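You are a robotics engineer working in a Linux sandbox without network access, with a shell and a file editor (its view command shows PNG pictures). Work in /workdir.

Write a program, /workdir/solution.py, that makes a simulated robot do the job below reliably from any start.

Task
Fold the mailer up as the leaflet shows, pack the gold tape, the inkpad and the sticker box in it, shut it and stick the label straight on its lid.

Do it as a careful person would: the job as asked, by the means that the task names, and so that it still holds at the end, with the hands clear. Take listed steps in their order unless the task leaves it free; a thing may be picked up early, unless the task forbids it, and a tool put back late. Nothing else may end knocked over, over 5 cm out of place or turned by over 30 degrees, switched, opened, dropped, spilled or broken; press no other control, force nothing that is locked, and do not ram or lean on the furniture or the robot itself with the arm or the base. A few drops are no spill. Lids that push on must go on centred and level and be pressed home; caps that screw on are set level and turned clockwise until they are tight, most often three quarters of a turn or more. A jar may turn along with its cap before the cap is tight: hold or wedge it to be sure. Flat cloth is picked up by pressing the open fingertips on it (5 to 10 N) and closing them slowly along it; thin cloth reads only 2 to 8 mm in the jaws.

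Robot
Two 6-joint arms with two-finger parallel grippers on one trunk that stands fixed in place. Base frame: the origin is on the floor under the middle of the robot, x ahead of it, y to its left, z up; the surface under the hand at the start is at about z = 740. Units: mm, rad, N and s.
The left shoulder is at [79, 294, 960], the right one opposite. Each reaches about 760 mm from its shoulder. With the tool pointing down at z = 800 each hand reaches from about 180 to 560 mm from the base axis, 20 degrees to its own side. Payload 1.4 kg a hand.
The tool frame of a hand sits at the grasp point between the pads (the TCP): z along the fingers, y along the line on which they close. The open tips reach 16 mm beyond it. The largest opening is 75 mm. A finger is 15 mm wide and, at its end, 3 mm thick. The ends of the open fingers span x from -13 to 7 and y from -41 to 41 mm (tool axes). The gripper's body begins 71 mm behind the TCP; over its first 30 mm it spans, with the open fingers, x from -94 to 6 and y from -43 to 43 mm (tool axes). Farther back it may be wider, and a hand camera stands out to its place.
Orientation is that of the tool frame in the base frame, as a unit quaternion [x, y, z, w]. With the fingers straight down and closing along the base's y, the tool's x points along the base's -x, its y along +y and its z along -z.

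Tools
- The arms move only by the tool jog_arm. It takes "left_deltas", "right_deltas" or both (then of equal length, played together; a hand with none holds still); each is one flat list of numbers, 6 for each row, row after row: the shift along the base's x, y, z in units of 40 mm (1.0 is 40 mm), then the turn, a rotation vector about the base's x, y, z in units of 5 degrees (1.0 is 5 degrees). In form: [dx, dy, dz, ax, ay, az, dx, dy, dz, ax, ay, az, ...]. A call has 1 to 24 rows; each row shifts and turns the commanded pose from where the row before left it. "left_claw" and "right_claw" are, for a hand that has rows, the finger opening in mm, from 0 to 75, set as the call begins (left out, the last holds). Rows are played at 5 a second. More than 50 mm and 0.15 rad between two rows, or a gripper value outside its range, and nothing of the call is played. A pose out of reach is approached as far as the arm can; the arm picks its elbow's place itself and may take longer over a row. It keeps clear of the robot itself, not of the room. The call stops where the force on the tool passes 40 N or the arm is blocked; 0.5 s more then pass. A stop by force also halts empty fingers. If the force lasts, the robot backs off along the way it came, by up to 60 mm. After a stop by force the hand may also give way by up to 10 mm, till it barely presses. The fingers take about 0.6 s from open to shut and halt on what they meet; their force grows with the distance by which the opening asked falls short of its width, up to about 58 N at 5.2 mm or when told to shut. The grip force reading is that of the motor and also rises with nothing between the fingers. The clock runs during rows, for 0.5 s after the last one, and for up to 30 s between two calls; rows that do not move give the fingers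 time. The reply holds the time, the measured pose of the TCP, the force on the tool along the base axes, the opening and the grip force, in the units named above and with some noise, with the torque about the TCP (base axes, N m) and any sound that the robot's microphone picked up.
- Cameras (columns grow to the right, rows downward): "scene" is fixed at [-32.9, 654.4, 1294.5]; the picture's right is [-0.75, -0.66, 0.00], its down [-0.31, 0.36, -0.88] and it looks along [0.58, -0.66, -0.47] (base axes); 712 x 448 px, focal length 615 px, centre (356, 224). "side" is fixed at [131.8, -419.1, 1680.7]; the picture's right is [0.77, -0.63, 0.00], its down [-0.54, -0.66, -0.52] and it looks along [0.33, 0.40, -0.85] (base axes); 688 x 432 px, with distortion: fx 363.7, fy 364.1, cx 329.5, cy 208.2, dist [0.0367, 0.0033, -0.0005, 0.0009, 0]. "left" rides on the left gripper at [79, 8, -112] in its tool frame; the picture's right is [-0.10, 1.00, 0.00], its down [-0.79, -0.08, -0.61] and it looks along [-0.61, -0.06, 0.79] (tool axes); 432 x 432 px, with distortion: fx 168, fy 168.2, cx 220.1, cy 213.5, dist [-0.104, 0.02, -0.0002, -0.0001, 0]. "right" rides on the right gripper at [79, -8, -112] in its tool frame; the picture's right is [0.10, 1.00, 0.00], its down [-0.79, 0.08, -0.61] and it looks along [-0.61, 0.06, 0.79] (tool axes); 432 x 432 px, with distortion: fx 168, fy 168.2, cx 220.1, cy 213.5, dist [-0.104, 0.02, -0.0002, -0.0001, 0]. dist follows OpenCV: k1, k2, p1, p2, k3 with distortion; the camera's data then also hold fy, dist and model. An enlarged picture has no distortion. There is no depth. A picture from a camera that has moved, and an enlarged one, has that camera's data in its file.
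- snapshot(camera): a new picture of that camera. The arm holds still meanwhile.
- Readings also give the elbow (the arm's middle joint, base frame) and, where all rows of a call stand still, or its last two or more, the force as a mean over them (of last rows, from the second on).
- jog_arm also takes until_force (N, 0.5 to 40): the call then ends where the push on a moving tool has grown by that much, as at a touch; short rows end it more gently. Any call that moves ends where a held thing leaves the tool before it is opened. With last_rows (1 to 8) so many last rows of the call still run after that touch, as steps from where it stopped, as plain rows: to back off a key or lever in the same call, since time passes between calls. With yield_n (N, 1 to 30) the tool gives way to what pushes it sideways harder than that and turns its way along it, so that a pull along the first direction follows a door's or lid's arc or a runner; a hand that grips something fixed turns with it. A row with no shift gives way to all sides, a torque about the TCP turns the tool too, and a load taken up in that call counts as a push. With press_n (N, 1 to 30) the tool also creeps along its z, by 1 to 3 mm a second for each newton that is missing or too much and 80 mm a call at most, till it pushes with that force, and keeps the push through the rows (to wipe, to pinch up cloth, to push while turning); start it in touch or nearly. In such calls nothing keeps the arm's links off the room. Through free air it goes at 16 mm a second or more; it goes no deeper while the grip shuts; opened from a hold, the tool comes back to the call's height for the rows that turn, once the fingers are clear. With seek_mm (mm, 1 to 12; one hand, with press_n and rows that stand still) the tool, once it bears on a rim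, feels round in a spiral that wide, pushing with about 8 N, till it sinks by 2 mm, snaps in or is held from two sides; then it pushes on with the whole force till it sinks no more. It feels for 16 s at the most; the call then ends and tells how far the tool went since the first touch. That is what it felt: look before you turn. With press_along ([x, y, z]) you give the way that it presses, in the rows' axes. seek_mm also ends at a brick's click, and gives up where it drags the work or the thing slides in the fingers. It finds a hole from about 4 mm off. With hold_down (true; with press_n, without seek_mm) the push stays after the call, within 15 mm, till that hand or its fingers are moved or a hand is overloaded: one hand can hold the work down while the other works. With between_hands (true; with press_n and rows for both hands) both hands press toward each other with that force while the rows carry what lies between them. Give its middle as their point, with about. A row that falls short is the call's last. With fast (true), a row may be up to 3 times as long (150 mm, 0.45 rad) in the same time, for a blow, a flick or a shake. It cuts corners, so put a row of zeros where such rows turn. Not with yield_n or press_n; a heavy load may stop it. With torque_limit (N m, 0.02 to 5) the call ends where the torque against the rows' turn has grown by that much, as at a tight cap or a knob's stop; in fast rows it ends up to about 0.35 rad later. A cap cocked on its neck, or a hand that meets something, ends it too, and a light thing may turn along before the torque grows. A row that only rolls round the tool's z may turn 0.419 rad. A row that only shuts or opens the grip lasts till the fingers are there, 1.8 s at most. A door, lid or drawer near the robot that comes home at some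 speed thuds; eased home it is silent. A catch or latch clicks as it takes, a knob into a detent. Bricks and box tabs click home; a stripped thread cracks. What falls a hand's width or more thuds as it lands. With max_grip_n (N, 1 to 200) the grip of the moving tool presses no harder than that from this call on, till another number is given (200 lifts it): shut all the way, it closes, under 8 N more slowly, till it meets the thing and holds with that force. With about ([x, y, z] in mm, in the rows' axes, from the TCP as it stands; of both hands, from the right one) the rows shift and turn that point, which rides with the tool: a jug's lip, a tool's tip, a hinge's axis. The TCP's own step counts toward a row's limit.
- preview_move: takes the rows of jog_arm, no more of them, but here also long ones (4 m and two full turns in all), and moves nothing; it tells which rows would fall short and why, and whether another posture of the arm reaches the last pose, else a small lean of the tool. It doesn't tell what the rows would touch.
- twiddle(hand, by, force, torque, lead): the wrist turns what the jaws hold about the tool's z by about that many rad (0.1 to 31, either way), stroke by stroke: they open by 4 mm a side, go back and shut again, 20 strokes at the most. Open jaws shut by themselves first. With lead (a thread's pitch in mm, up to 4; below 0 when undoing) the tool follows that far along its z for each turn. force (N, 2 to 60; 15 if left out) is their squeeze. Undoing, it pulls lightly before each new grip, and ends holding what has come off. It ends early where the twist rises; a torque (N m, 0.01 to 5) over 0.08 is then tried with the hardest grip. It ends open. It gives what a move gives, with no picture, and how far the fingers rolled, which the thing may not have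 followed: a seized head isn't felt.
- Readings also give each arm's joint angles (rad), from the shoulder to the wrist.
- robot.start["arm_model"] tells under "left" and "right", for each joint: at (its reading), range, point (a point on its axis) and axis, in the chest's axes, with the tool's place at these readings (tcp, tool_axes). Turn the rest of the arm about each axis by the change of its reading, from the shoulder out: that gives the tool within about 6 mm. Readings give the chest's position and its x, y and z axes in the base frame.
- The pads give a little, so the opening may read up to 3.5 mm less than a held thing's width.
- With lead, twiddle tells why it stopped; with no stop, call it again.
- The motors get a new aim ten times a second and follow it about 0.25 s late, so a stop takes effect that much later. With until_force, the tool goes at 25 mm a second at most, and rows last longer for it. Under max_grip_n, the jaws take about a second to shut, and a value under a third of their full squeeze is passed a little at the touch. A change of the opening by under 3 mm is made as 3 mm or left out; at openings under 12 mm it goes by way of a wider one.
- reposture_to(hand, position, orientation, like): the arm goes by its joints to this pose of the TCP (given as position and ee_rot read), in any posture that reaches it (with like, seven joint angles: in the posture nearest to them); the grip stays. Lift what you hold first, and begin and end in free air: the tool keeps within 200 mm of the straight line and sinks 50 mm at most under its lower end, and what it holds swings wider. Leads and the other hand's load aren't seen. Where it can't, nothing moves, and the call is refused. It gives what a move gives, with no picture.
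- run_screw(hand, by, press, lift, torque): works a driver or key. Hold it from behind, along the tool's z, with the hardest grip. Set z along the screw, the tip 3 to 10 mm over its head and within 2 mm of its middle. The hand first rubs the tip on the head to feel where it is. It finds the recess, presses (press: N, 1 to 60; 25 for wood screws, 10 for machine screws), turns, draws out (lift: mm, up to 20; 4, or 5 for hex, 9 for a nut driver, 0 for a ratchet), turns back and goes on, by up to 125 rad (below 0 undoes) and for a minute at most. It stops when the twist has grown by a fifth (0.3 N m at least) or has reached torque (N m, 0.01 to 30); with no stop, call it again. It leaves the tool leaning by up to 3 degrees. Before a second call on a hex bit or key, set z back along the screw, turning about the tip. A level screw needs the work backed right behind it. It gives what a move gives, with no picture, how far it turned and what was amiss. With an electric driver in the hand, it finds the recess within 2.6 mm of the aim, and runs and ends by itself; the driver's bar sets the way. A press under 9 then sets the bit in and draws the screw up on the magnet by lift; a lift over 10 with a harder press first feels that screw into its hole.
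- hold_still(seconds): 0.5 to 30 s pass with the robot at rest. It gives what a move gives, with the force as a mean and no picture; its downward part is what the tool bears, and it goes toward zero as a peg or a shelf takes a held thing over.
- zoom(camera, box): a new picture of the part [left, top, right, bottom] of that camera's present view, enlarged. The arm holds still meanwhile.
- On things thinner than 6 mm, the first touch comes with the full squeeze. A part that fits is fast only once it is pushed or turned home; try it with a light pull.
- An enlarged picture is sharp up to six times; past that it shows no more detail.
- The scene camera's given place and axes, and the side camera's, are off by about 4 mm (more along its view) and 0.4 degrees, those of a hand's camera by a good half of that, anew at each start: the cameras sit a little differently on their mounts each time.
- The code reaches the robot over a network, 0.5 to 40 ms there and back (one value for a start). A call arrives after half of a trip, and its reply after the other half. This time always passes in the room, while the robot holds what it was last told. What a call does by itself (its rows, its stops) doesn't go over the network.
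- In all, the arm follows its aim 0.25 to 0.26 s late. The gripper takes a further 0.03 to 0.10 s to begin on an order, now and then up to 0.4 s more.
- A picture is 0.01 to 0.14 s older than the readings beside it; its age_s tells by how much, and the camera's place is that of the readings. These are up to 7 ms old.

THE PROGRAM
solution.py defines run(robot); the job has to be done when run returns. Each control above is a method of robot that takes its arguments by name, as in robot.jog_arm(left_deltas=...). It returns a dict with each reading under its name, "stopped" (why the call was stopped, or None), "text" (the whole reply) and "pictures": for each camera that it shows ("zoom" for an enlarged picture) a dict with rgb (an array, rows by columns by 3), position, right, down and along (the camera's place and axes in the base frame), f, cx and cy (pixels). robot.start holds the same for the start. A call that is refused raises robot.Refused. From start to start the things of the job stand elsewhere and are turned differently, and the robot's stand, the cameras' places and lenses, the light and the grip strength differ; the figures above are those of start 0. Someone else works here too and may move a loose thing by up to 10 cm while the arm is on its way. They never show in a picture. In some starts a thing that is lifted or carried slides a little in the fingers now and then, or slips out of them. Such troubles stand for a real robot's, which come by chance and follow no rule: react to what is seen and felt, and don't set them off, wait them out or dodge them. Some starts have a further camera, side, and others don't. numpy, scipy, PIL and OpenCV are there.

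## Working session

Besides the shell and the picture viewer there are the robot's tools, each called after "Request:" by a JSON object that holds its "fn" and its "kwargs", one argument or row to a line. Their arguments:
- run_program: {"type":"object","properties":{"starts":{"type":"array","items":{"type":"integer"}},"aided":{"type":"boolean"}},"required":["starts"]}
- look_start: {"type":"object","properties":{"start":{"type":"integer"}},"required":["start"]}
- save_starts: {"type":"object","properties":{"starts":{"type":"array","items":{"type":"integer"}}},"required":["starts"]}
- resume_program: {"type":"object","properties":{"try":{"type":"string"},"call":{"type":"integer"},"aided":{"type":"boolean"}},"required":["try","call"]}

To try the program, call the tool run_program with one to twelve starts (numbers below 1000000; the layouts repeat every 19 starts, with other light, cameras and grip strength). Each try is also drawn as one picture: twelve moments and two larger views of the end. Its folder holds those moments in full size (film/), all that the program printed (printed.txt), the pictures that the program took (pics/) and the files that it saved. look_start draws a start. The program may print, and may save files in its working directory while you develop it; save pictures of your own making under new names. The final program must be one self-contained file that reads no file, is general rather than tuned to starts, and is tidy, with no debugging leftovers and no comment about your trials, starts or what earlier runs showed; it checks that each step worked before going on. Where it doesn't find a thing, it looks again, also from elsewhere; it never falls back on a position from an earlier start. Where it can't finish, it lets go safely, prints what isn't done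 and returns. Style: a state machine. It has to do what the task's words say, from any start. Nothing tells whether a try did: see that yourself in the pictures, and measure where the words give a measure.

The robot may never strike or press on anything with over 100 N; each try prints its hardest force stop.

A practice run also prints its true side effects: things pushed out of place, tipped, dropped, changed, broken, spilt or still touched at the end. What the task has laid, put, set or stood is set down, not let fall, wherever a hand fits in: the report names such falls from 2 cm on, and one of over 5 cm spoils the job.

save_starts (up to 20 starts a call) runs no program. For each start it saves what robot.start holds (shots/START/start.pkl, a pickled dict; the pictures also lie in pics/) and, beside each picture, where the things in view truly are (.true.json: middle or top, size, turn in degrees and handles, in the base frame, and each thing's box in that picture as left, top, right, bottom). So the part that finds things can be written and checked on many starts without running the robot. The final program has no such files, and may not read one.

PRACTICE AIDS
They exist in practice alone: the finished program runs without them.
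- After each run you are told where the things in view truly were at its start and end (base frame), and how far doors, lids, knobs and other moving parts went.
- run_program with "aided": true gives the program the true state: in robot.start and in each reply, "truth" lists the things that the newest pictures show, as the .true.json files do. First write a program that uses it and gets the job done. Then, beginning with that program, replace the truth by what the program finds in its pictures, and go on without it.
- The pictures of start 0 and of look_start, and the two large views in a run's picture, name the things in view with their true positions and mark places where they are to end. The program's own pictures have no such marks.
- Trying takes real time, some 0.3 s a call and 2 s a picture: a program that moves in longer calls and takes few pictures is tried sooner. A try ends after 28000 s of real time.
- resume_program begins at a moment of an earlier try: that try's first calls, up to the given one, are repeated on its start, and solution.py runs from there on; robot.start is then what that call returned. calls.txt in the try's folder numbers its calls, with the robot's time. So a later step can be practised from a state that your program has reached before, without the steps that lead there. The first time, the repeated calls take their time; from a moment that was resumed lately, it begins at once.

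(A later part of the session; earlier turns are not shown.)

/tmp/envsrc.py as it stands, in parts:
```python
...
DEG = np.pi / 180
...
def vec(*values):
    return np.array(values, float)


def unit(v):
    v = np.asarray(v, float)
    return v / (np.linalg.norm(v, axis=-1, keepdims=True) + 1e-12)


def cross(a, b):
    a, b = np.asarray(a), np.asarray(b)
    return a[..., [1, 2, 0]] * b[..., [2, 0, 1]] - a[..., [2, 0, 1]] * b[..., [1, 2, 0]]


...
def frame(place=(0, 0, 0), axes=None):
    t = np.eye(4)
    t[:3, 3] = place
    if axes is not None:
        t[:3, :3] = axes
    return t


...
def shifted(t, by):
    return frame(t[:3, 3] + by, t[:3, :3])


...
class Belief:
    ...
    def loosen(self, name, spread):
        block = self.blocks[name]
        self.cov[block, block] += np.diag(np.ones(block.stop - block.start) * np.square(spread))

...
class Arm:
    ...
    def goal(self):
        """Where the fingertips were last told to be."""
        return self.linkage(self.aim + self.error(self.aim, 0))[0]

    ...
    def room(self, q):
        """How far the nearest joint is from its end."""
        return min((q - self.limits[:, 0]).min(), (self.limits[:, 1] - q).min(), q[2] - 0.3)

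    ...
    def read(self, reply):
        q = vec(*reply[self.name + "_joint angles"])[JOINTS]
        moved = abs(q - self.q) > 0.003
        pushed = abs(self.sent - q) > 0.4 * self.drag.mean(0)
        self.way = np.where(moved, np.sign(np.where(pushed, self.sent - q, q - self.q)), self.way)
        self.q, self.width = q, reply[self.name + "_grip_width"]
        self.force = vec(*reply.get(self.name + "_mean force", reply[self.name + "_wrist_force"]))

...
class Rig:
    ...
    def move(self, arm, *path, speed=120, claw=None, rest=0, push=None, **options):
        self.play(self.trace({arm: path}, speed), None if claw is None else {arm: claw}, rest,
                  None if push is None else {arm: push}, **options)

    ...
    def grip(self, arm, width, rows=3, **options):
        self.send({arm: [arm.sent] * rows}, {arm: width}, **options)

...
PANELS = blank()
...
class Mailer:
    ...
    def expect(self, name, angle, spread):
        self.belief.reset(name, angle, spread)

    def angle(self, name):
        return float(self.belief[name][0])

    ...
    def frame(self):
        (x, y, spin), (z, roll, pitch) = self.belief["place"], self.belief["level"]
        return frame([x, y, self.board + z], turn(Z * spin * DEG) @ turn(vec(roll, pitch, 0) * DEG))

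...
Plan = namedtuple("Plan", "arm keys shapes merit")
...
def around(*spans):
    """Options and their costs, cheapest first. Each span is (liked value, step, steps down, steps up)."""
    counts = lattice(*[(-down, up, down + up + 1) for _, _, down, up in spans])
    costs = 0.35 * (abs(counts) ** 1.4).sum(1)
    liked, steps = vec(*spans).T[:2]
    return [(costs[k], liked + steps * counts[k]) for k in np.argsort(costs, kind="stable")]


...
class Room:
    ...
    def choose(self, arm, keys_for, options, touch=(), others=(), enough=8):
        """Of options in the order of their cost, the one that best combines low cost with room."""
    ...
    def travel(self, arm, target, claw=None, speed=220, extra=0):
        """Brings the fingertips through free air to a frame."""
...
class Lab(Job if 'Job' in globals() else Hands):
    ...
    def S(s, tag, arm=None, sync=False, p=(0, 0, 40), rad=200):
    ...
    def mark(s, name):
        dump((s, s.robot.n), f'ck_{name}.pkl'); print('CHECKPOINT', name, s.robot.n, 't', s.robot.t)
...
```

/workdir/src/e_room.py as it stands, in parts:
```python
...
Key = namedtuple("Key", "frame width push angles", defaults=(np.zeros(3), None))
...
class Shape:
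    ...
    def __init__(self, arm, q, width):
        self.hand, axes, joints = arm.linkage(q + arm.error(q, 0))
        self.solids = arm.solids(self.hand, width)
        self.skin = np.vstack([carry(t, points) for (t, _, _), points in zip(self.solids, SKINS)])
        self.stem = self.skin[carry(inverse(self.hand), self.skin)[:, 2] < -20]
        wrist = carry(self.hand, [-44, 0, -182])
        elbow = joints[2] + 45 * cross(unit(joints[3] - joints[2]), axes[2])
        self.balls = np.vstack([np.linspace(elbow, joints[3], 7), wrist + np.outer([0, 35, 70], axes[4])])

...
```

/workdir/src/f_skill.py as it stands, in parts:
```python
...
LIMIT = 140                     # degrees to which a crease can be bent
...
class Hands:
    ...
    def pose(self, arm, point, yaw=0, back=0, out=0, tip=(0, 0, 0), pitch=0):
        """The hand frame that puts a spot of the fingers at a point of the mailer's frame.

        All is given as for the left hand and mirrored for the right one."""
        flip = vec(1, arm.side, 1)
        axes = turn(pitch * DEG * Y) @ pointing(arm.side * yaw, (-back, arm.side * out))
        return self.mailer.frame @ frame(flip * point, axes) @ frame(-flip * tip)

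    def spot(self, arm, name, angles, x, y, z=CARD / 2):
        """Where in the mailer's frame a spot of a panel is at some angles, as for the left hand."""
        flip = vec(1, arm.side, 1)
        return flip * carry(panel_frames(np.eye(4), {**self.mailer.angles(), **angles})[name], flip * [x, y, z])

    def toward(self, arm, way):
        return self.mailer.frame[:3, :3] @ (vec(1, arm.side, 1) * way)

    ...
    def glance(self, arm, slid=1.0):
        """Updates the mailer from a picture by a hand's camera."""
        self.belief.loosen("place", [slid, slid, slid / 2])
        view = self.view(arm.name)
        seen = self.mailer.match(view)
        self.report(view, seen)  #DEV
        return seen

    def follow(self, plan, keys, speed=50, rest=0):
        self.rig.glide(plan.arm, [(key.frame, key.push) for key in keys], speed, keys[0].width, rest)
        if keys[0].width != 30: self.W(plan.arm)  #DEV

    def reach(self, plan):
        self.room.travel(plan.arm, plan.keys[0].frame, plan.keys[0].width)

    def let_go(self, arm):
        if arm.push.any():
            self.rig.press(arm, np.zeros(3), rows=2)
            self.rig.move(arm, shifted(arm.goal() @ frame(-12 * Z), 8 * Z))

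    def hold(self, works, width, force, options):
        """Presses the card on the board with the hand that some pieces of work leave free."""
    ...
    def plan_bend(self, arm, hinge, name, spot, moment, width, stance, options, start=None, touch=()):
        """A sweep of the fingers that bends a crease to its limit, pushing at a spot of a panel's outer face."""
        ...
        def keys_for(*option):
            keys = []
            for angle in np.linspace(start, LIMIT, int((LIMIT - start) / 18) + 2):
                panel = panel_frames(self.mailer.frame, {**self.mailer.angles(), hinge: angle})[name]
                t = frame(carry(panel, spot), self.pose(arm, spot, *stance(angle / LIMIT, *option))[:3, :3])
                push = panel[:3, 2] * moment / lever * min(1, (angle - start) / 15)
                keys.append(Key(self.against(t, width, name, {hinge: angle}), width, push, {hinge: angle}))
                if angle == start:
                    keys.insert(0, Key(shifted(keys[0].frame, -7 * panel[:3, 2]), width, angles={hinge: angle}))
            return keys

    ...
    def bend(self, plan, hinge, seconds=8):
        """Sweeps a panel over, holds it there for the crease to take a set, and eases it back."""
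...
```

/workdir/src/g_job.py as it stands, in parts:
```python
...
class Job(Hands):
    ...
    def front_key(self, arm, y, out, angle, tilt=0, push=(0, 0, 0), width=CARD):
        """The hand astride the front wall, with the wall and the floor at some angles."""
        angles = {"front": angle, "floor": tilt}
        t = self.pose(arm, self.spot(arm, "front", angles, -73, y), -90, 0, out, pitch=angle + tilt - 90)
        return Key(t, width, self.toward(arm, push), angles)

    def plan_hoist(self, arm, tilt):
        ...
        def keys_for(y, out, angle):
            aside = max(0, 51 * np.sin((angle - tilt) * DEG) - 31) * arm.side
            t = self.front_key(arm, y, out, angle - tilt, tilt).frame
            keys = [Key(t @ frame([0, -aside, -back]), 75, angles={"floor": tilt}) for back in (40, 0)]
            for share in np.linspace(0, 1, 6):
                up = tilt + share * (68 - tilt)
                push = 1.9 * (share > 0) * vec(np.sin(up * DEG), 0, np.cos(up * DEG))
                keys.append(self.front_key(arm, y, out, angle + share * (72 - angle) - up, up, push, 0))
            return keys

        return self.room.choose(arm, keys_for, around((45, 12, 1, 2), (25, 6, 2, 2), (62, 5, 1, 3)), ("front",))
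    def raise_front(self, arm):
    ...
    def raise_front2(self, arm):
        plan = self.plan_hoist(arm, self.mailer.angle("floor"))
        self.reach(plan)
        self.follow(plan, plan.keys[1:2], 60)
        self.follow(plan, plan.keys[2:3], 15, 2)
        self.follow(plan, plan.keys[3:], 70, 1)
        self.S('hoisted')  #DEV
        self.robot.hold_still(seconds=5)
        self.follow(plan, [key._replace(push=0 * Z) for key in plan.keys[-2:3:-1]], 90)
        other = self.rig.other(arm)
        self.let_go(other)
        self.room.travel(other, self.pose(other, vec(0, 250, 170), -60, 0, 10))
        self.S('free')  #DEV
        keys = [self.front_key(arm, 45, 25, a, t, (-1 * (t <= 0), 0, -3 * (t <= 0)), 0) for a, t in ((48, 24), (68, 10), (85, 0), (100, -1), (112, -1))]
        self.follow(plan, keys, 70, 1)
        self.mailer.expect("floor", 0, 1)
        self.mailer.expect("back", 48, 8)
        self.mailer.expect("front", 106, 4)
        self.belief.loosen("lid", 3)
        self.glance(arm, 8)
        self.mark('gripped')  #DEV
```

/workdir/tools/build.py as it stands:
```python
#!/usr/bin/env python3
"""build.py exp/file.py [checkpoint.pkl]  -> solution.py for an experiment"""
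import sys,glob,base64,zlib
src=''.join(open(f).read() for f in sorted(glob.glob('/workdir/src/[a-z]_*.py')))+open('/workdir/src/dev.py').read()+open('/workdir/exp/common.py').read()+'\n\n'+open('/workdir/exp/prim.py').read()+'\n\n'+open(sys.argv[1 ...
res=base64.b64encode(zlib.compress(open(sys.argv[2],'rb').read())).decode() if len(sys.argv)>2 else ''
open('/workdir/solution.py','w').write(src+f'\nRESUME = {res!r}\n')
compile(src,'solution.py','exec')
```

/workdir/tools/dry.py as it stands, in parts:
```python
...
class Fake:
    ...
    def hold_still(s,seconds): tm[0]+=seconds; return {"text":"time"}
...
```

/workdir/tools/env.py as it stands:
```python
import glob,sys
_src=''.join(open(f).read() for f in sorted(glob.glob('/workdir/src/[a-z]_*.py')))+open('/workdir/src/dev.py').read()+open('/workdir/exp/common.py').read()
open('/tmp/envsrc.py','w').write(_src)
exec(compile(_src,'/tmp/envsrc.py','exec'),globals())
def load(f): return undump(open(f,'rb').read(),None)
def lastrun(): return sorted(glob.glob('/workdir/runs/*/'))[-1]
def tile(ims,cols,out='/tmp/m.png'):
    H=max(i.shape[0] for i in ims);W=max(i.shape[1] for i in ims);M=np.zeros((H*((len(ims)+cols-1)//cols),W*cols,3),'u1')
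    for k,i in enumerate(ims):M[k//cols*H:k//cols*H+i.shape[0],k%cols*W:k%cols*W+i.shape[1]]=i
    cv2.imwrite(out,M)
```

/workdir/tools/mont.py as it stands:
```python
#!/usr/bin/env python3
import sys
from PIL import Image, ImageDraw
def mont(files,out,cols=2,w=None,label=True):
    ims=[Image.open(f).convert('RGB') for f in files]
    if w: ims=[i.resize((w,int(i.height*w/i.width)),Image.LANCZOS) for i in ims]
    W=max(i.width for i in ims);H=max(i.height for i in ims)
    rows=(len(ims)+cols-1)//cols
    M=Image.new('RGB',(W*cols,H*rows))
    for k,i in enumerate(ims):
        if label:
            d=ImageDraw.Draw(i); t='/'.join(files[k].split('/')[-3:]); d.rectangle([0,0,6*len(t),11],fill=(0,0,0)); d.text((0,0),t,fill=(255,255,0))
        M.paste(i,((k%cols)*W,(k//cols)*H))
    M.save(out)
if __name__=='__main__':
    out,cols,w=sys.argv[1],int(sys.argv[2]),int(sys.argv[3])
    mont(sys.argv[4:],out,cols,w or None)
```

Request:
{"fn": "resume_program", "kwargs": {
  "try": "040_start3",
  "call": 38,
  "aided": true
}}

```text
start 3: the program ran to its end; ended at 58 s after 16 calls; force stops 0; side effects: swap box front is still touched; swap box back is still touched; swap box lid is still touched; picture: runs/042_start3/film.png
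truly, at the start (base frame, mm): mailer middle [411.0, 23.0, 753.0], turned -89.0 degrees; gold tape middle [512.0, 368.0, 760.0], turned -58.0 degrees; mailer inside top [415.0, 23.0, 755.0], turned -89.0 degrees; inkpad middle [635.0, 299.0, 760.0], turned -61.0 degrees; sticker box middle [556.0, 181.0, 760.0], turned 89.0 degrees; label middle [520.0, -266.0, 827.0], turned -89.0 degrees; mailer right front ear middle [337.0, -88.0, 753.0], turned to -0.0 degrees (shut 90.0, open 0.0); mailer front wall middle [334.0, 21.0, 753.0], turned to 0.0 degrees (shut 90.0, open 0.0); mailer right outer wall middle [413.0, -94.0, 753.0], turned to 0.0 degrees (shut 90.0, open 0.0); mailer right wall top middle [413.0, -123.0, 753.0], turned to -0.0 degrees (shut 90.0, open 0.0); mailer right inner wall middle [414.0, -151.0, 753.0], turned to -0.0 degrees (shut 90.0, open 0.0); mailer left front ear middle [334.0, 131.0, 753.0], turned to -0.0 degrees (shut 90.0, open 0.0); mailer right back ear middle [488.0, -86.0, 753.0], turned to 0.0 degrees (shut 90.0, open 0.0); mailer back wall middle [488.0, 24.0, 753.0], turned to -0.0 degrees (shut 90.0, open 0.0); blue project board middle [484.0, 24.0, 746.0], turned -89.0 degrees; mailer left outer wall middle [409.0, 139.0, 753.0], turned to 0.0 degrees (shut 90.0, open 0.0)
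truly, at the end (base frame, mm): mailer middle [427.0, 24.0, 790.0], turned -90.0 degrees; gold tape middle [512.0, 368.0, 760.0], turned -58.0 degrees; mailer inside top [431.0, 24.0, 788.0], turned -90.0 degrees; inkpad middle [635.0, 299.0, 760.0], turned -61.0 degrees; sticker box middle [556.0, 181.0, 760.0], turned 89.0 degrees; label middle [520.0, -266.0, 827.0], turned -89.0 degrees; mailer back wall middle [489.0, 24.0, 754.0], turned to 43.9 degrees (shut 90.0, open 0.0); blue project board middle [484.0, 24.0, 746.0], turned -89.0 degrees; mailer lid middle [565.0, 24.0, 753.0], turned to 0.3 degrees (shut 90.0, open 0.0); mailer front wall middle [385.0, 23.0, 850.0], turned to 35.8 degrees (shut 90.0, open 0.0); mailer left front ear middle [385.0, 133.0, 849.0], turned to -0.0 degrees (shut 90.0, open 0.0); mailer right lid wing middle [566.0, -73.0, 754.0], turned to 0.1 degrees (shut 90.0, open 0.0); mailer right back ear middle [488.0, -86.0, 754.0], turned to 0.0 degrees (shut 90.0, open 0.0); mailer left outer wall middle [427.0, 140.0, 791.0], turned to 2.8 degrees (shut 90.0, open 0.0); mailer tuck flap middle [636.0, 25.0, 753.0], turned to 0.0 degrees (shut 90.0, open 0.0); mailer right outer wall middle [428.0, -93.0, 791.0], turned to 3.0 degrees (shut 90.0, open 0.0)
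truly, parts that move: mailer right front ear turns from 90 (shut) to 0 (open) degrees: -0 at the start, -0 to -0 on the way, -0 at the end; mailer front wall turns from 90 (shut) to 0 (open) degrees: 0 at the start, 0 to 61.2 on the way, 35.8 at the end; mailer right outer wall turns from 90 (shut) to 0 (open) degrees: 0 at the start, 0 to 3 on the way, 3 at the end; mailer right wall top turns from 90 (shut) to 0 (open) degrees: -0 at the start, -0 to -0 on the way, -0 at the end; mailer right inner wall turns from 90 (shut) to 0 (open) degrees: -0 at the start, -0 to -0 on the way, -0 at the end; mailer left front ear turns from 90 (shut) to 0 (open) degrees: -0 at the start, -0 to -0 on the way, -0 at the end; mailer right back ear turns from 90 (shut) to 0 (open) degrees: 0 at the start, 0 to 0 on the way, 0 at the end; mailer back wall turns from 90 (shut) to 0 (open) degrees: -0 at the start, -0 to 43.9 on the way, 43.9 at the end
plan l [45,25,62] room 13 work 3
     l [-70.2,48.2,33.6] miss [-3.4,3.2,-3.8] F [-2,0,1] w 74.8
     l [-66.5,48,35.7] miss [-7,3,-5.6] F [-4,1,1] w 2.4
#42 g front=61 [412,23,755,1,2]
     l [-60.8,48.5,58.1] miss [-8,3.5,-2.8] F [-5,2,-1] w 2.4
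[41,23] [-19,-20,-39,-44,0,-34] [0,1,-9,-3,-13,-8]
#44  front=52 back=13 LO=2 [413,23,765,1,13]
     l [-54.1,48.3,75.3] miss [-11.7,3.3,-3.7] F [-4,1,-0] w 2.4
[32,34] [-20,-18,-37,-62,13,-40] [0,1,-9,-1,-13,-8]
#46  front=46 back=23 LO=3 [416,23,773,0,23]
     l [-45.9,48.1,88.2] miss [-17.1,3.1,-6.7] F [-8,2,2] w 2.4
[23,45] [-23,21,-41,-72,26,-47] [0,1,-9,-1,-13,-10]
#48  front=42 back=30 LO=3 [419,23,780,0,30]
     l [-36,48.5,98.7] miss [-23.7,3.5,-9.1] F [-8,1,3] w 2.4
[13,57] [-26,22,-44,-90,38,-54] [0,1,-9,-1,-13,-10]
#50  front=39 back=37 LO=3 RO=3 [422,24,785,0,37]
     l [-24.4,49.2,109.1] miss [-30.7,4.2,-8.4] F [-9,2,4] w 2.4
[4,68] [-28,30,-44,-116,49,-58] [1,1,-9,0,-13,-11]
#52  front=36 back=44 LO=3 RO=3 [427,24,790,0,44]
#53 h front=36 back=44 LO=3 RO=3 [427,24,790,0,44]
#54 r front=36 back=44 LO=3 RO=3 [427,24,790,0,44]
```

```bash
cd /workdir && D=$(ls -d runs/*/ | sort | tail -1); tools/mont.py /tmp/m.png 3 480 $(ls $D/pics/*.png | tail -3)
```

```text
(no output)
```

View /tmp/m.png

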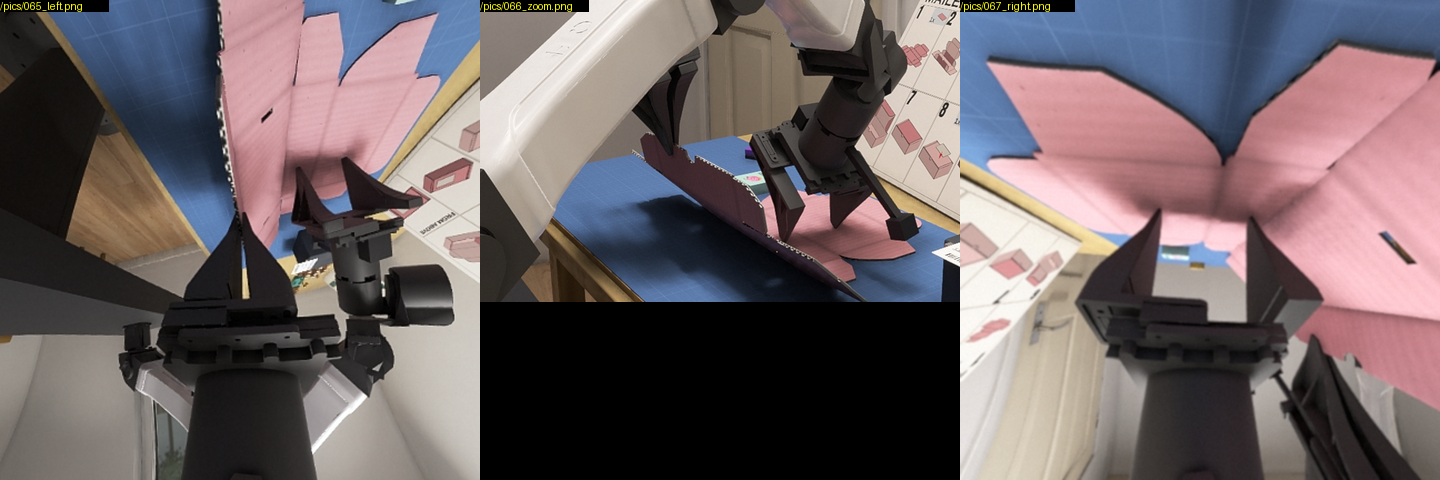

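```bash
cd /workdir && cat > /tmp/a.py <<'E'
exec(open('/workdir/tools/env.py').read())
s,n=load('/workdir/runs/027_start3/ck_cal.pkl'); s.mailer.expect('floor',0,.05)
for a in s.rig.arms: print(a.name, a.axes.round(2).tolist(), a.points.round().tolist(), a.limits.round(2).tolist())
E
python3 /tmp/a.py
```

```text
left [[0.0, 0.0, -1.0], [-0.68, 0.73, 0.0], [-0.68, 0.73, 0.0], [-0.68, 0.73, 0.0], [0.73, 0.68, -0.01], [0.02, -0.0, 1.0]] [[60.0, 300.0, 919.0], [75.0, 314.0, 960.0], [91.0, 329.0, 1223.0], [276.0, 501.0, 1226.0], [305.0, 527.0, 1152.0], [275.0, 500.0, 1117.0]] [[-2.58, 3.02], [-1.54, 2.06], [0.03, 3.05], [-1.54, 1.54], [0.03, 3.11], [-2.06, 2.06]]
right [[0.0, 0.0, 1.0], [-0.67, 0.75, 0.0], [-0.67, 0.75, 0.0], [-0.67, 0.75, 0.0], [-0.75, -0.67, -0.0], [0.0, 0.0, -1.0]] [[60.0, -300.0, 919.0], [75.0, -287.0, 960.0], [115.0, -251.0, 1219.0], [303.0, -84.0, 1239.0], [332.0, -57.0, 1165.0], [303.0, -83.0, 1130.0]] [[-2.58, 3.02], [-1.54, 2.06], [0.03, 3.05], [-1.54, 1.54], [0.03, 3.11], [-2.06, 2.06]]
```

```bash
cd /workdir && sed -i 's/np.outer(\[0, 35, 70\], axes\[4\])/np.outer([0, 35, 70], arm.side * axes[4])/' src/e_room.py && python3 - <<'E'
s=open('src/g_job.py').read()
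s=s.replace("angles, -73, y)","angles, -83, y)")
old=s[s.index("            aside = max("):s.index("            return keys\n")]
new='''            aside = max(0, 51 * np.sin((angle - tilt) * DEG) - 31) * arm.side
            t = self.front_key(arm, y, out, angle - tilt, tilt).frame
            keys = [Key(t @ frame([0, -aside, 10 - back]), 75, angles={"floor": tilt}) for back in (40, 0)]
            for share in np.linspace(0, 1, 7):
                up = 3 + share * 85
                push = 4 * (share > 0) * vec(np.sin(up * DEG), 0, np.cos(up * DEG))
                keys.append(self.front_key(arm, y, out, angle + share * (95 - angle) - up, up, push, 0))
'''
s=s.replace(old,new)
s=s.replace("plan.keys[-2:3:-1]","plan.keys[-2:4:-1]").replace("((48, 24), (68, 10),","((45, 34), (66, 14),")
open('src/g_job.py','w').write(s)
E
cat > exp/e1.py <<'E'
def experiment(s, rig, L, R):
    s.raise_front(L); s.raise_front2(L); s.S('end')
E
tools/build.py exp/e1.py runs/027_start3/ck_cal.pkl && tools/dry.py 3
```

```text
plan l [17,0] room 7 table 1
plan l [45,25,62] room 15 board 1
plan r [111,30,-90,31] room 2 card 7
plan l [11,0] room 7 table 1
plan l [17,0] room 7 table 1
plan l [45,25,62] room 17 board 1
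dry done 54 s; cpu 14
```

```bash
cd /workdir && sed -i 's/up = 3 + share \* 85/up = 3 + share * 79/' src/g_job.py && tools/build.py exp/e1.py runs/027_start3/ck_cal.pkl && tools/dry.py 3
```

```text
plan l [17,0] room 7 table 1
plan l [45,25,62] room 15 board 1
plan r [111,15,-90,37] room 8 work 7
plan l [11,0] room 7 table 1
plan l [17,0] room 7 table 1
plan l [45,25,62] room 17 board 1
dry done 54 s; cpu 3
```

Request:
{"fn": "resume_program", "kwargs": {
  "try": "027_start3",
  "call": 11,
  "aided": true
}}

```text
start 3: the program ran to its end; ended at 73 s after 42 calls; force stops 0; side effects: swap box front is still touched; picture: runs/043_start3/film.png
truly, at the start (base frame, mm): mailer middle [411.0, 23.0, 753.0], turned -89.0 degrees; gold tape middle [512.0, 368.0, 760.0], turned -58.0 degrees; mailer inside top [415.0, 23.0, 755.0], turned -89.0 degrees; inkpad middle [635.0, 299.0, 760.0], turned -61.0 degrees; sticker box middle [556.0, 181.0, 760.0], turned 89.0 degrees; label middle [520.0, -266.0, 827.0], turned -89.0 degrees; mailer right front ear middle [337.0, -88.0, 753.0], turned to -0.0 degrees (shut 90.0, open 0.0); mailer front wall middle [334.0, 21.0, 753.0], turned to 0.0 degrees (shut 90.0, open 0.0); mailer right outer wall middle [413.0, -94.0, 753.0], turned to 0.0 degrees (shut 90.0, open 0.0); mailer right wall top middle [413.0, -123.0, 753.0], turned to -0.0 degrees (shut 90.0, open 0.0); mailer right inner wall middle [414.0, -151.0, 753.0], turned to -0.0 degrees (shut 90.0, open 0.0); mailer left front ear middle [334.0, 131.0, 753.0], turned to -0.0 degrees (shut 90.0, open 0.0); mailer right back ear middle [488.0, -86.0, 753.0], turned to 0.0 degrees (shut 90.0, open 0.0); mailer back wall middle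 [488.0, 24.0, 753.0], turned to -0.0 degrees (shut 90.0, open 0.0); blue project board middle [484.0, 24.0, 746.0], turned -89.0 degrees; mailer left outer wall middle [409.0, 139.0, 753.0], turned to 0.0 degrees (shut 90.0, open 0.0)
truly, at the end (base frame, mm): mailer middle [410.0, 24.0, 754.0], turned -90.0 degrees; gold tape middle [512.0, 368.0, 760.0], turned -58.0 degrees; mailer inside top [414.0, 24.0, 755.0], turned -90.0 degrees; inkpad middle [635.0, 299.0, 760.0], turned -61.0 degrees; sticker box middle [556.0, 181.0, 760.0], turned 89.0 degrees; label middle [520.0, -266.0, 827.0], turned -89.0 degrees; mailer front wall middle [367.0, 24.0, 777.0], turned to 109.9 degrees (shut 90.0, open 0.0); mailer left front ear middle [368.0, 134.0, 776.0], turned to -0.0 degrees (shut 90.0, open 0.0); mailer left outer wall middle [411.0, 140.0, 754.0], turned to 0.9 degrees (shut 90.0, open 0.0); mailer left wall top middle [411.0, 169.0, 754.0], turned to -0.0 degrees (shut 90.0, open 0.0); mailer back wall middle [480.0, 23.0, 771.0], turned to 43.7 degrees (shut 90.0, open 0.0); mailer left back ear middle [480.0, 133.0, 770.0], turned to 0.0 degrees (shut 90.0, open 0.0); blue project board middle [484.0, 24.0, 746.0], turned -89.0 degrees; mailer left inner wall middle [411.0, 197.0, 755.0], turned to -0.0 degrees (shut 90.0, open 0.0); mailer right front ear middle [366.0, -86.0, 776.0], turned to -0.0 degrees (shut 90.0, open 0.0); mailer lid middle [535.0, 23.0, 824.0], turned to 0.5 degrees (shut 90.0, open 0.0)
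truly, parts that move: mailer right front ear turns from 90 (shut) to 0 (open) degrees: -0 at the start, -0 to -0 on the way, -0 at the end; mailer front wall turns from 90 (shut) to 0 (open) degrees: 0 at the start, 0 to 109.9 on the way, 109.9 at the end; mailer right outer wall turns from 90 (shut) to 0 (open) degrees: 0 at the start, 0 to 1.5 on the way, 1 at the end; mailer right wall top turns from 90 (shut) to 0 (open) degrees: -0 at the start, -0 to -0 on the way, -0 at the end; mailer right inner wall turns from 90 (shut) to 0 (open) degrees: -0 at the start, -0 to -0 on the way, -0 at the end; mailer left front ear turns from 90 (shut) to 0 (open) degrees: -0 at the start, -0 to -0 on the way, -0 at the end; mailer right back ear turns from 90 (shut) to 0 (open) degrees: 0 at the start, 0 to 0 on the way, 0 at the end; mailer back wall turns from 90 (shut) to 0 (open) degrees: -0 at the start, -0 to 87.5 on the way, 43.7 at the end
plan l [17,0] room 7 table 1
plan l [45,25,62] room 15 board 1
plan r [111,15,-90,37] room 8 work 7
     r [109.9,-20.1,2.6] miss [-1.1,-5.1,-2.5] F [-1,-2,18] w 70.0
#18 saw left (152, 157)  err [0.5,-0.3,-0.1]
plan l [11,0] room 7 table 2
plan l [17,0] room 7 table 3
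#37 flicked front=5 back=41 [425,23,788,1,41]
#39 saw left (223, 240) back=11(-0) err [-1.2,1.2,-0.2]
CHECKPOINT tilted 39 t 49.0
plan l [45,25,62] room 14 board 1
     l [-71.7,45.2,33.4] miss [-4.2,4.4,-4.1] F [-2,1,0] w 74.8
     l [-67.3,41.7,35] miss [-1.1,-3.3,0.3] F [-2,-2,4] w 2.6
     l [50,39.5,134.6] miss [10.1,-5.5,-0.3] F [-7,-1,-3] w 2.6
#44 hoisted front=6 back=88 [461,24,805,1,88]
     l [-26.5,39.9,106.2] miss [4.2,-5.1,4.2] F [2,-1,1] w 2.6
#50 free front=30 back=46 [427,23,791,1,46]
     l [-42.3,41.1,29.2] miss [-2.1,-3.9,0.1] F [-3,0,3] w 2.6
#52 saw left (65, 77) front=110 back=44 err [-2.3,1,-0.4]
CHECKPOINT gripped 52 t 73.0
#53 end front=110 back=44 [410,24,754,0,0]
```

```bash
cd /workdir && cat >> src/g_job.py <<'E'

    def release_front(self, arm, angle):
        """Eases the front wall back to where it rests and lets it go."""
        self.rig.move(arm, self.front_key(arm, 45, 25, angle).frame, speed=60, push=np.zeros(3))
        self.rig.grip(arm, 40)
        self.rig.move(arm, arm.goal() @ frame(-55 * Z))
        self.mailer.expect("front", angle - 5, 8)

    def plan_back(self, arm):
        """Sweeps the lid upright by its wing, grips that and cranks the back wall over."""
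        start = self.mailer.angle("back")

        def keys_for(out, x):
            def key(angle, width, push=(0, 0, 0), away=0):
                cock = max(0, 92 - angle)
                point = self.spot(arm, "back", {"back": angle}, x, 100)
                t = self.pose(arm, point, -90, 0, out, pitch=90 - angle - cock)
                aside = max(0, (196 - x) * np.sin(cock * DEG) - width / 2) if cock else 0
                aside = (196 - x) * np.sin(cock * DEG) - width / 2 + away if width else 0
                return Key(t @ frame(arm.side * aside * Y), width, self.toward(arm, push), {"back": min(angle, LIMIT)})

            keys = [key(start, 75, away=10)] + [key(a, 75) for a in np.linspace(start, 92, 4)] + [key(92, 0)]
            keys.insert(0, keys[0]._replace(frame=shifted(keys[0].frame, self.toward(arm, (0, 45, 15)))))
            return keys + [key(a, 0, (-1, 0, -4)) for a in (105, 120, 132, 143)]

        return self.room.choose(arm, keys_for, around((35, 5, 2, 4), (152, 10, 0, 2)), ("lid", "flap", arm.name + " wing"))

    def set_front(self, arm):
        def plan_push():
            return self.plan_bend(arm, "front", "front", (-90, 30), 230, 0, lambda share, *stance: stance,
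                                  around((0, 15, 3, 1), (10, 5, 2, 2), (35, 5, 2, 2)))

        sweep = self.plan_back(arm)
        works = [plan_push(), Plan(arm, sweep.keys[:7], sweep.shapes[:7], 0)]
        self.reach(works[0])
        self.hold(works, 40, 22, around((5, 5, 1, 2), (25, 12, 2, 3), (-90, 10, 2, 2), (37, 6, 2, 1)))
        self.glance(arm)
        plan = plan_push()
        self.reach(plan)
        self.bend(plan, "front")
        self.rig.move(arm, arm.goal() @ frame(-40 * Z))
        self.glance(arm, 3)
        self.mark('front')  #DEV

    def set_back(self, arm):
        plan, other = self.plan_back(arm), self.rig.other(arm)
        self.reach(plan)
        self.follow(plan, plan.keys[1:6], 70, 1)
        self.S('swept', arm)  #DEV
        self.follow(plan, plan.keys[6:7], 45, 2)
        self.let_go(other)
        self.mailer.expect("back", 92, 4)
        self.room.travel(other, self.pose(other, vec(0, 250, 170), -60, 0, 10))
        self.follow(plan, plan.keys[7:], 70, 1)
        self.S('cranked')  #DEV
        self.robot.hold_still(seconds=8)
        self.follow(plan, [key._replace(push=0.5 * key.push) for key in plan.keys[-2:5:-1]], 90)
        self.rig.grip(arm, 60)
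        self.rig.move(arm, arm.goal() @ frame(-70 * Z))
        self.mailer.expect("back", 82, 8)
        self.belief.loosen("lid", 5)
        self.glance(arm, 8)
        self.mark('back')  #DEV
E
sed -i '/aside = max(0, (196 - x)/d' src/g_job.py
cat > exp/e1.py <<'E'
def experiment(s, rig, L, R):
    s.robot.hold_still(seconds=4); s.release_front(L, 70); s.glance(L, 5)
    s.set_front(L); s.set_back(L); s.S('end')
E
tools/build.py exp/e1.py runs/043_start3/ck_gripped.pkl && tools/dry.py 3
```

```text
plan l [25,172] room 3 joints 10
plan l [-15,10,35] room 14 work 0
plan r [0,61,-90,37] room -3 card 6
plan l [-15,10,35] room 14 work 0
plan l [25,172] room 3 joints 10
dry done 65 s; cpu 14
```

```bash
cd /workdir && python3 - <<'E'
s=open('src/g_job.py').read()
old=s[s.index("        sweep = self.plan_back(arm)"):s.index("        self.glance(arm)\n        plan = plan_push()")]
new='''        plan = plan_push()
        self.reach(plan)
        self.hold([plan], 26, 22, around((24, 4, 1, 1), (15, 12, 2, 3), (-90, 15, 1, 3), (37, 6, 2, 1)))
'''
s=s.replace(old,new)
s=s.replace('''        self.reach(plan)
        self.follow(plan, plan.keys[1:6], 70, 1)''','''        self.reach(plan)
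        self.hold([Plan(arm, plan.keys[:7], plan.shapes[:7], 0)], 30, 20,
                  around((-5, 5, 1, 1), (35, 12, 2, 3), (-90, 15, 1, 1), (31, 6, 2, 1)))
        self.follow(plan, plan.keys[1:6], 70, 1)''')
open('src/g_job.py','w').write(s)
E
tools/build.py exp/e1.py runs/043_start3/ck_gripped.pkl && tools/dry.py 3
```

```text
plan l [-15,10,35] room 14 work 0
plan r [24,27,-90,37] room 9 card 2
plan l [-15,10,35] room 14 work 0
plan l [25,172] room 3 joints 10
plan r [-5,71,-90,37] room 5 card 2
dry done 71 s; cpu 5
```

Request:
{"fn": "resume_program", "kwargs": {
  "try": "043_start3",
  "call": 52,
  "aided": true
}}

```text
start 3: the program ran to its end; ended at 156 s after 41 calls; force stops 0; side effects: none; picture: runs/044_start3/film.png
truly, at the start (base frame, mm): mailer middle [411.0, 23.0, 753.0], turned -89.0 degrees; gold tape middle [512.0, 368.0, 760.0], turned -58.0 degrees; mailer inside top [415.0, 23.0, 755.0], turned -89.0 degrees; inkpad middle [635.0, 299.0, 760.0], turned -61.0 degrees; sticker box middle [556.0, 181.0, 760.0], turned 89.0 degrees; label middle [520.0, -266.0, 827.0], turned -89.0 degrees; mailer right front ear middle [337.0, -88.0, 753.0], turned to -0.0 degrees (shut 90.0, open 0.0); mailer front wall middle [334.0, 21.0, 753.0], turned to 0.0 degrees (shut 90.0, open 0.0); mailer right outer wall middle [413.0, -94.0, 753.0], turned to 0.0 degrees (shut 90.0, open 0.0); mailer right wall top middle [413.0, -123.0, 753.0], turned to -0.0 degrees (shut 90.0, open 0.0); mailer right inner wall middle [414.0, -151.0, 753.0], turned to -0.0 degrees (shut 90.0, open 0.0); mailer left front ear middle [334.0, 131.0, 753.0], turned to -0.0 degrees (shut 90.0, open 0.0); mailer right back ear middle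 [488.0, -86.0, 753.0], turned to 0.0 degrees (shut 90.0, open 0.0); mailer back wall middle [488.0, 24.0, 753.0], turned to -0.0 degrees (shut 90.0, open 0.0); blue project board middle [484.0, 24.0, 746.0], turned -89.0 degrees; mailer left outer wall middle [409.0, 139.0, 753.0], turned to 0.0 degrees (shut 90.0, open 0.0)
truly, at the end (base frame, mm): mailer middle [420.0, 27.0, 754.0], turned -93.0 degrees; gold tape middle [512.0, 368.0, 760.0], turned -58.0 degrees; mailer inside top [424.0, 27.0, 755.0], turned -93.0 degrees; inkpad middle [635.0, 299.0, 760.0], turned -61.0 degrees; sticker box middle [556.0, 181.0, 760.0], turned 89.0 degrees; label middle [520.0, -266.0, 827.0], turned -89.0 degrees; mailer left lid wing middle [491.0, 121.0, 854.0], turned to -0.6 degrees (shut 90.0, open 0.0); mailer tuck flap middle [496.0, 23.0, 924.0], turned to 0.0 degrees (shut 90.0, open 0.0); mailer lid middle [486.0, 24.0, 853.0], turned to 1.4 degrees (shut 90.0, open 0.0); mailer left back ear middle [481.0, 134.0, 777.0], turned to -0.8 degrees (shut 90.0, open 0.0); mailer right lid wing middle [481.0, -74.0, 854.0], turned to 0.1 degrees (shut 90.0, open 0.0); mailer left wall top middle [427.0, 172.0, 754.0], turned to 0.0 degrees (shut 90.0, open 0.0); mailer left outer wall middle [425.0, 143.0, 754.0], turned to 0.5 degrees (shut 90.0, open 0.0); mailer right inner wall middle [412.0, -146.0, 753.0], turned to 0.0 degrees (shut 90.0, open 0.0); mailer left inner wall middle [428.0, 200.0, 754.0], turned to -0.0 degrees (shut 90.0, open 0.0); mailer left front ear middle [354.0, 140.0, 767.0], turned to -0.0 degrees (shut 90.0, open 0.0)
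truly, parts that move: mailer right front ear turns from 90 (shut) to 0 (open) degrees: -0 at the start, -0 to -0 on the way, -0 at the end; mailer front wall turns from 90 (shut) to 0 (open) degrees: 0 at the start, 0 to 109.5 on the way, 35 at the end; mailer right outer wall turns from 90 (shut) to 0 (open) degrees: 0 at the start, 0 to 1.5 on the way, 0.8 at the end; mailer right wall top turns from 90 (shut) to 0 (open) degrees: -0 at the start, -0 to -0 on the way, -0 at the end; mailer right inner wall turns from 90 (shut) to 0 (open) degrees: -0 at the start, -0 to -0 on the way, 0 at the end; mailer left front ear turns from 90 (shut) to 0 (open) degrees: -0 at the start, -0 to -0 on the way, -0 at the end; mailer right back ear turns from 90 (shut) to 0 (open) degrees: 0 at the start, 0 to 0 on the way, 0 at the end; mailer back wall turns from 90 (shut) to 0 (open) degrees: -0 at the start, -0 to 139.3 on the way, 85.8 at the end
#57 saw left (222, 235) front=62 back=43 err [-1.9,1,-1]
plan l [-15,10,35] room 9 board 0
plan r [24,27,-90,37] room 9 card 2
     r [22.1,-31.2,3.4] miss [-1.9,-4.2,-1.7] F [-0,-0,21] w 26.0
#63 saw left (83, 175) front=62 back=43 err [-1.3,1.4,-0.7]
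plan l [-15,10,35] room 8 board 0
     l [-3.2,39.5,23.9] miss [22.2,9.5,-6.1] F [-3,1,1] w 0.0
     l [-0.5,46.7,20.1] miss [25,16.7,-9.9] F [-0,-0,-0] w 0.0
#67 bent front=62 back=43 [407,25,753,0,0]
     l [-107.3,34.7,12] miss [5.6,4.7,1] F [1,2,3] w 0.0
#71 saw left (144, 219) front=35(81) back=43 err [-1.4,1.3,-1.2]
CHECKPOINT front 71 t 110.9
plan l [25,172] room 1 joints 10
plan r [-5,71,-90,37] room 4 card 2
     r [-8,-72.1,3.9] miss [-3,-1.1,-1.2] F [1,0,18] w 30.0
     l [18.9,102.6,121.6] miss [9.1,2.6,0.9] F [5,-0,-0] w 74.8
#81 swept front=35 back=87 [407,25,753,0,0]
     l [50.8,101.6,124.1] miss [3.5,1.6,2.2] F [-3,-0,1] w 2.0
     l [-44.6,95.5,73.9] miss [0.1,-4.5,-0.1] F [2,-1,5] w 2.0
#87 cranked front=35 back=138 lid=9 LBE=-3 LW=-3 [407,19,754,-3,0]
     l [63.6,100.2,124.7] miss [16.3,0.2,2.8] F [-2,0,0] w 2.0
#92 saw left (79, 171)  err [-15.6,0.5,5.3]
CHECKPOINT back 92 t 155.8
#93 end  [420,27,754,-3,0]
```

```bash
cd /workdir && python3 - <<'E'
s=open('src/f_skill.py').read()
s=s.replace("push = panel[:3, 2] * moment / lever * min(1, (angle - start) / 15)","inward = unit(cross(panel[:3, :3] @ PANELS[hinge].axis, panel[:3, 2]))\n                push = (panel[:3, 2] + 0.25 * inward) * moment / lever * min(1, (angle - start) / (9 + 0.55 * start))")
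open('src/f_skill.py','w').write(s)
s=open('src/g_job.py').read()
s=s.replace('"front", (-90, 30), 230','"front", (-83, 30), 230')
s=s.replace("for key in plan.keys[-2:5:-1]], 90)","for key in plan.keys[-2:6:-1]], 50)").replace("self.rig.grip(arm, 60)\n","self.rig.grip(arm, 75, 6)\n")
open('src/g_job.py','w').write(s)
E
tools/build.py exp/e1.py runs/043_start3/ck_gripped.pkl && tools/dry.py 3
```

```text
plan l [-45,10,35] room 8 board 0
plan r [28,39,-90,43] room 9 card 1
plan l [-45,10,35] room 8 board 0
plan l [25,172] room 3 joints 10
plan r [-5,71,-90,37] room 5 card 2
dry done 71 s; cpu 7
```

Request:
{"fn": "resume_program", "kwargs": {
  "try": "043_start3",
  "call": 52,
  "aided": true
}}

```text
start 3: the program ran to its end; ended at 159 s after 41 calls; force stops 0; side effects: none; picture: runs/045_start3/film.png
truly, at the start (base frame, mm): mailer middle [411.0, 23.0, 753.0], turned -89.0 degrees; gold tape middle [512.0, 368.0, 760.0], turned -58.0 degrees; mailer inside top [415.0, 23.0, 755.0], turned -89.0 degrees; inkpad middle [635.0, 299.0, 760.0], turned -61.0 degrees; sticker box middle [556.0, 181.0, 760.0], turned 89.0 degrees; label middle [520.0, -266.0, 827.0], turned -89.0 degrees; mailer right front ear middle [337.0, -88.0, 753.0], turned to -0.0 degrees (shut 90.0, open 0.0); mailer front wall middle [334.0, 21.0, 753.0], turned to 0.0 degrees (shut 90.0, open 0.0); mailer right outer wall middle [413.0, -94.0, 753.0], turned to 0.0 degrees (shut 90.0, open 0.0); mailer right wall top middle [413.0, -123.0, 753.0], turned to -0.0 degrees (shut 90.0, open 0.0); mailer right inner wall middle [414.0, -151.0, 753.0], turned to -0.0 degrees (shut 90.0, open 0.0); mailer left front ear middle [334.0, 131.0, 753.0], turned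 to -0.0 degrees (shut 90.0, open 0.0); mailer right back ear middle [488.0, -86.0, 753.0], turned to 0.0 degrees (shut 90.0, open 0.0); mailer back wall middle [488.0, 24.0, 753.0], turned to -0.0 degrees (shut 90.0, open 0.0); blue project board middle [484.0, 24.0, 746.0], turned -89.0 degrees; mailer left outer wall middle [409.0, 139.0, 753.0], turned to 0.0 degrees (shut 90.0, open 0.0)
truly, at the end (base frame, mm): mailer middle [406.0, 26.0, 753.0], turned -88.0 degrees; gold tape middle [512.0, 368.0, 760.0], turned -58.0 degrees; mailer inside top [410.0, 26.0, 755.0], turned -88.0 degrees; inkpad middle [635.0, 299.0, 760.0], turned -61.0 degrees; sticker box middle [556.0, 181.0, 760.0], turned 89.0 degrees; label middle [520.0, -266.0, 827.0], turned -89.0 degrees; mailer left lid wing middle [468.0, 126.0, 854.0], turned to 0.9 degrees (shut 90.0, open 0.0); mailer tuck flap middle [483.0, 29.0, 924.0], turned to 0.0 degrees (shut 90.0, open 0.0); mailer left front ear middle [345.0, 133.0, 777.0], turned to -1.1 degrees (shut 90.0, open 0.0); mailer left back ear middle [457.0, 138.0, 777.0], turned to -1.1 degrees (shut 90.0, open 0.0); mailer lid middle [473.0, 28.0, 853.0], turned to 1.4 degrees (shut 90.0, open 0.0); mailer left wall top middle [400.0, 171.0, 754.0], turned to 0.0 degrees (shut 90.0, open 0.0); mailer left outer wall middle [401.0, 142.0, 754.0], turned to 0.6 degrees (shut 90.0, open 0.0); mailer left inner wall middle [398.0, 199.0, 754.0], turned to 0.0 degrees (shut 90.0, open 0.0); mailer right lid wing middle [477.0, -69.0, 854.0], turned to 0.1 degrees (shut 90.0, open 0.0); mailer right inner wall middle [413.0, -148.0, 754.0], turned to 0.0 degrees (shut 90.0, open 0.0)
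truly, parts that move: mailer right front ear turns from 90 (shut) to 0 (open) degrees: -0 at the start, -3.5 to -0 on the way, -1.1 at the end; mailer front wall turns from 90 (shut) to 0 (open) degrees: 0 at the start, 0 to 136.2 on the way, 80.5 at the end; mailer right outer wall turns from 90 (shut) to 0 (open) degrees: 0 at the start, 0 to 0.9 on the way, 0.2 at the end; mailer right wall top turns from 90 (shut) to 0 (open) degrees: -0 at the start, -0 to -0 on the way, -0 at the end; mailer right inner wall turns from 90 (shut) to 0 (open) degrees: -0 at the start, -0 to -0 on the way, 0 at the end; mailer left front ear turns from 90 (shut) to 0 (open) degrees: -0 at the start, -3.5 to -0 on the way, -1.1 at the end; mailer right back ear turns from 90 (shut) to 0 (open) degrees: 0 at the start, 0 to 0 on the way, 0 at the end; mailer back wall turns from 90 (shut) to 0 (open) degrees: -0 at the start, -0 to 138.7 on the way, 94.9 at the end
#57 saw left (219, 231) front=62 back=43 err [-1.3,0.6,-0.7]
plan l [-45,20,30] room 8 board 0
plan r [28,39,-90,43] room 8 other arm 0
     r [24.1,-43.5,2.6] miss [-3.9,-4.5,-3] F [0,-0,21] w 26.0
#63 saw left (92, 202) front=62 back=43 err [-0.2,1.2,-0.3]
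plan l [-45,20,30] room 7 board 0
     l [-32.1,31.2,21.8] miss [-2.8,1.2,-2.1] F [-6,1,8] w 0.0
     l [-32.3,30.8,21.9] miss [-2.9,0.8,-2] F [-3,-1,8] w 0.0
#67 bent front=136 back=43 LFE=-3 RFE=-3 [407,26,753,0,0]
     l [-96,32.4,11.8] miss [-2.2,2.4,-2] F [1,0,2] w 0.0
#71 saw left (140, 250) front=81 back=43 err [-0.8,1.4,-0.5]
CHECKPOINT front 71 t 113.8
plan l [25,172] room 1 joints 10
plan r [-5,71,-90,37] room 4 card 2
     r [-6.7,-72.2,4.4] miss [-1.7,-1.2,-0.7] F [1,0,18] w 30.0
     l [14.1,101.7,118.4] miss [4.3,1.7,-2.2] F [5,1,0] w 74.8
#81 swept front=81 back=88 LW=2 [407,26,753,0,0]
     l [50,101.4,123.8] miss [2.7,1.4,1.8] F [-2,0,0] w 2.0
     l [-46.3,93.9,74.7] miss [-1.6,-6.1,0.7] F [2,-1,5] w 2.0
#87 cranked front=80 back=138 lid=8 LBE=-3 [404,18,754,-2,0]
     l [24.1,98.2,119.5] miss [3.8,-1.8,1.6] F [-2,0,2] w 2.0
#92 saw left (257, 288) lid=1(4) err [-0.4,0.3,0.1]
CHECKPOINT back 92 t 158.8
#93 end  [406,26,753,2,0]
```

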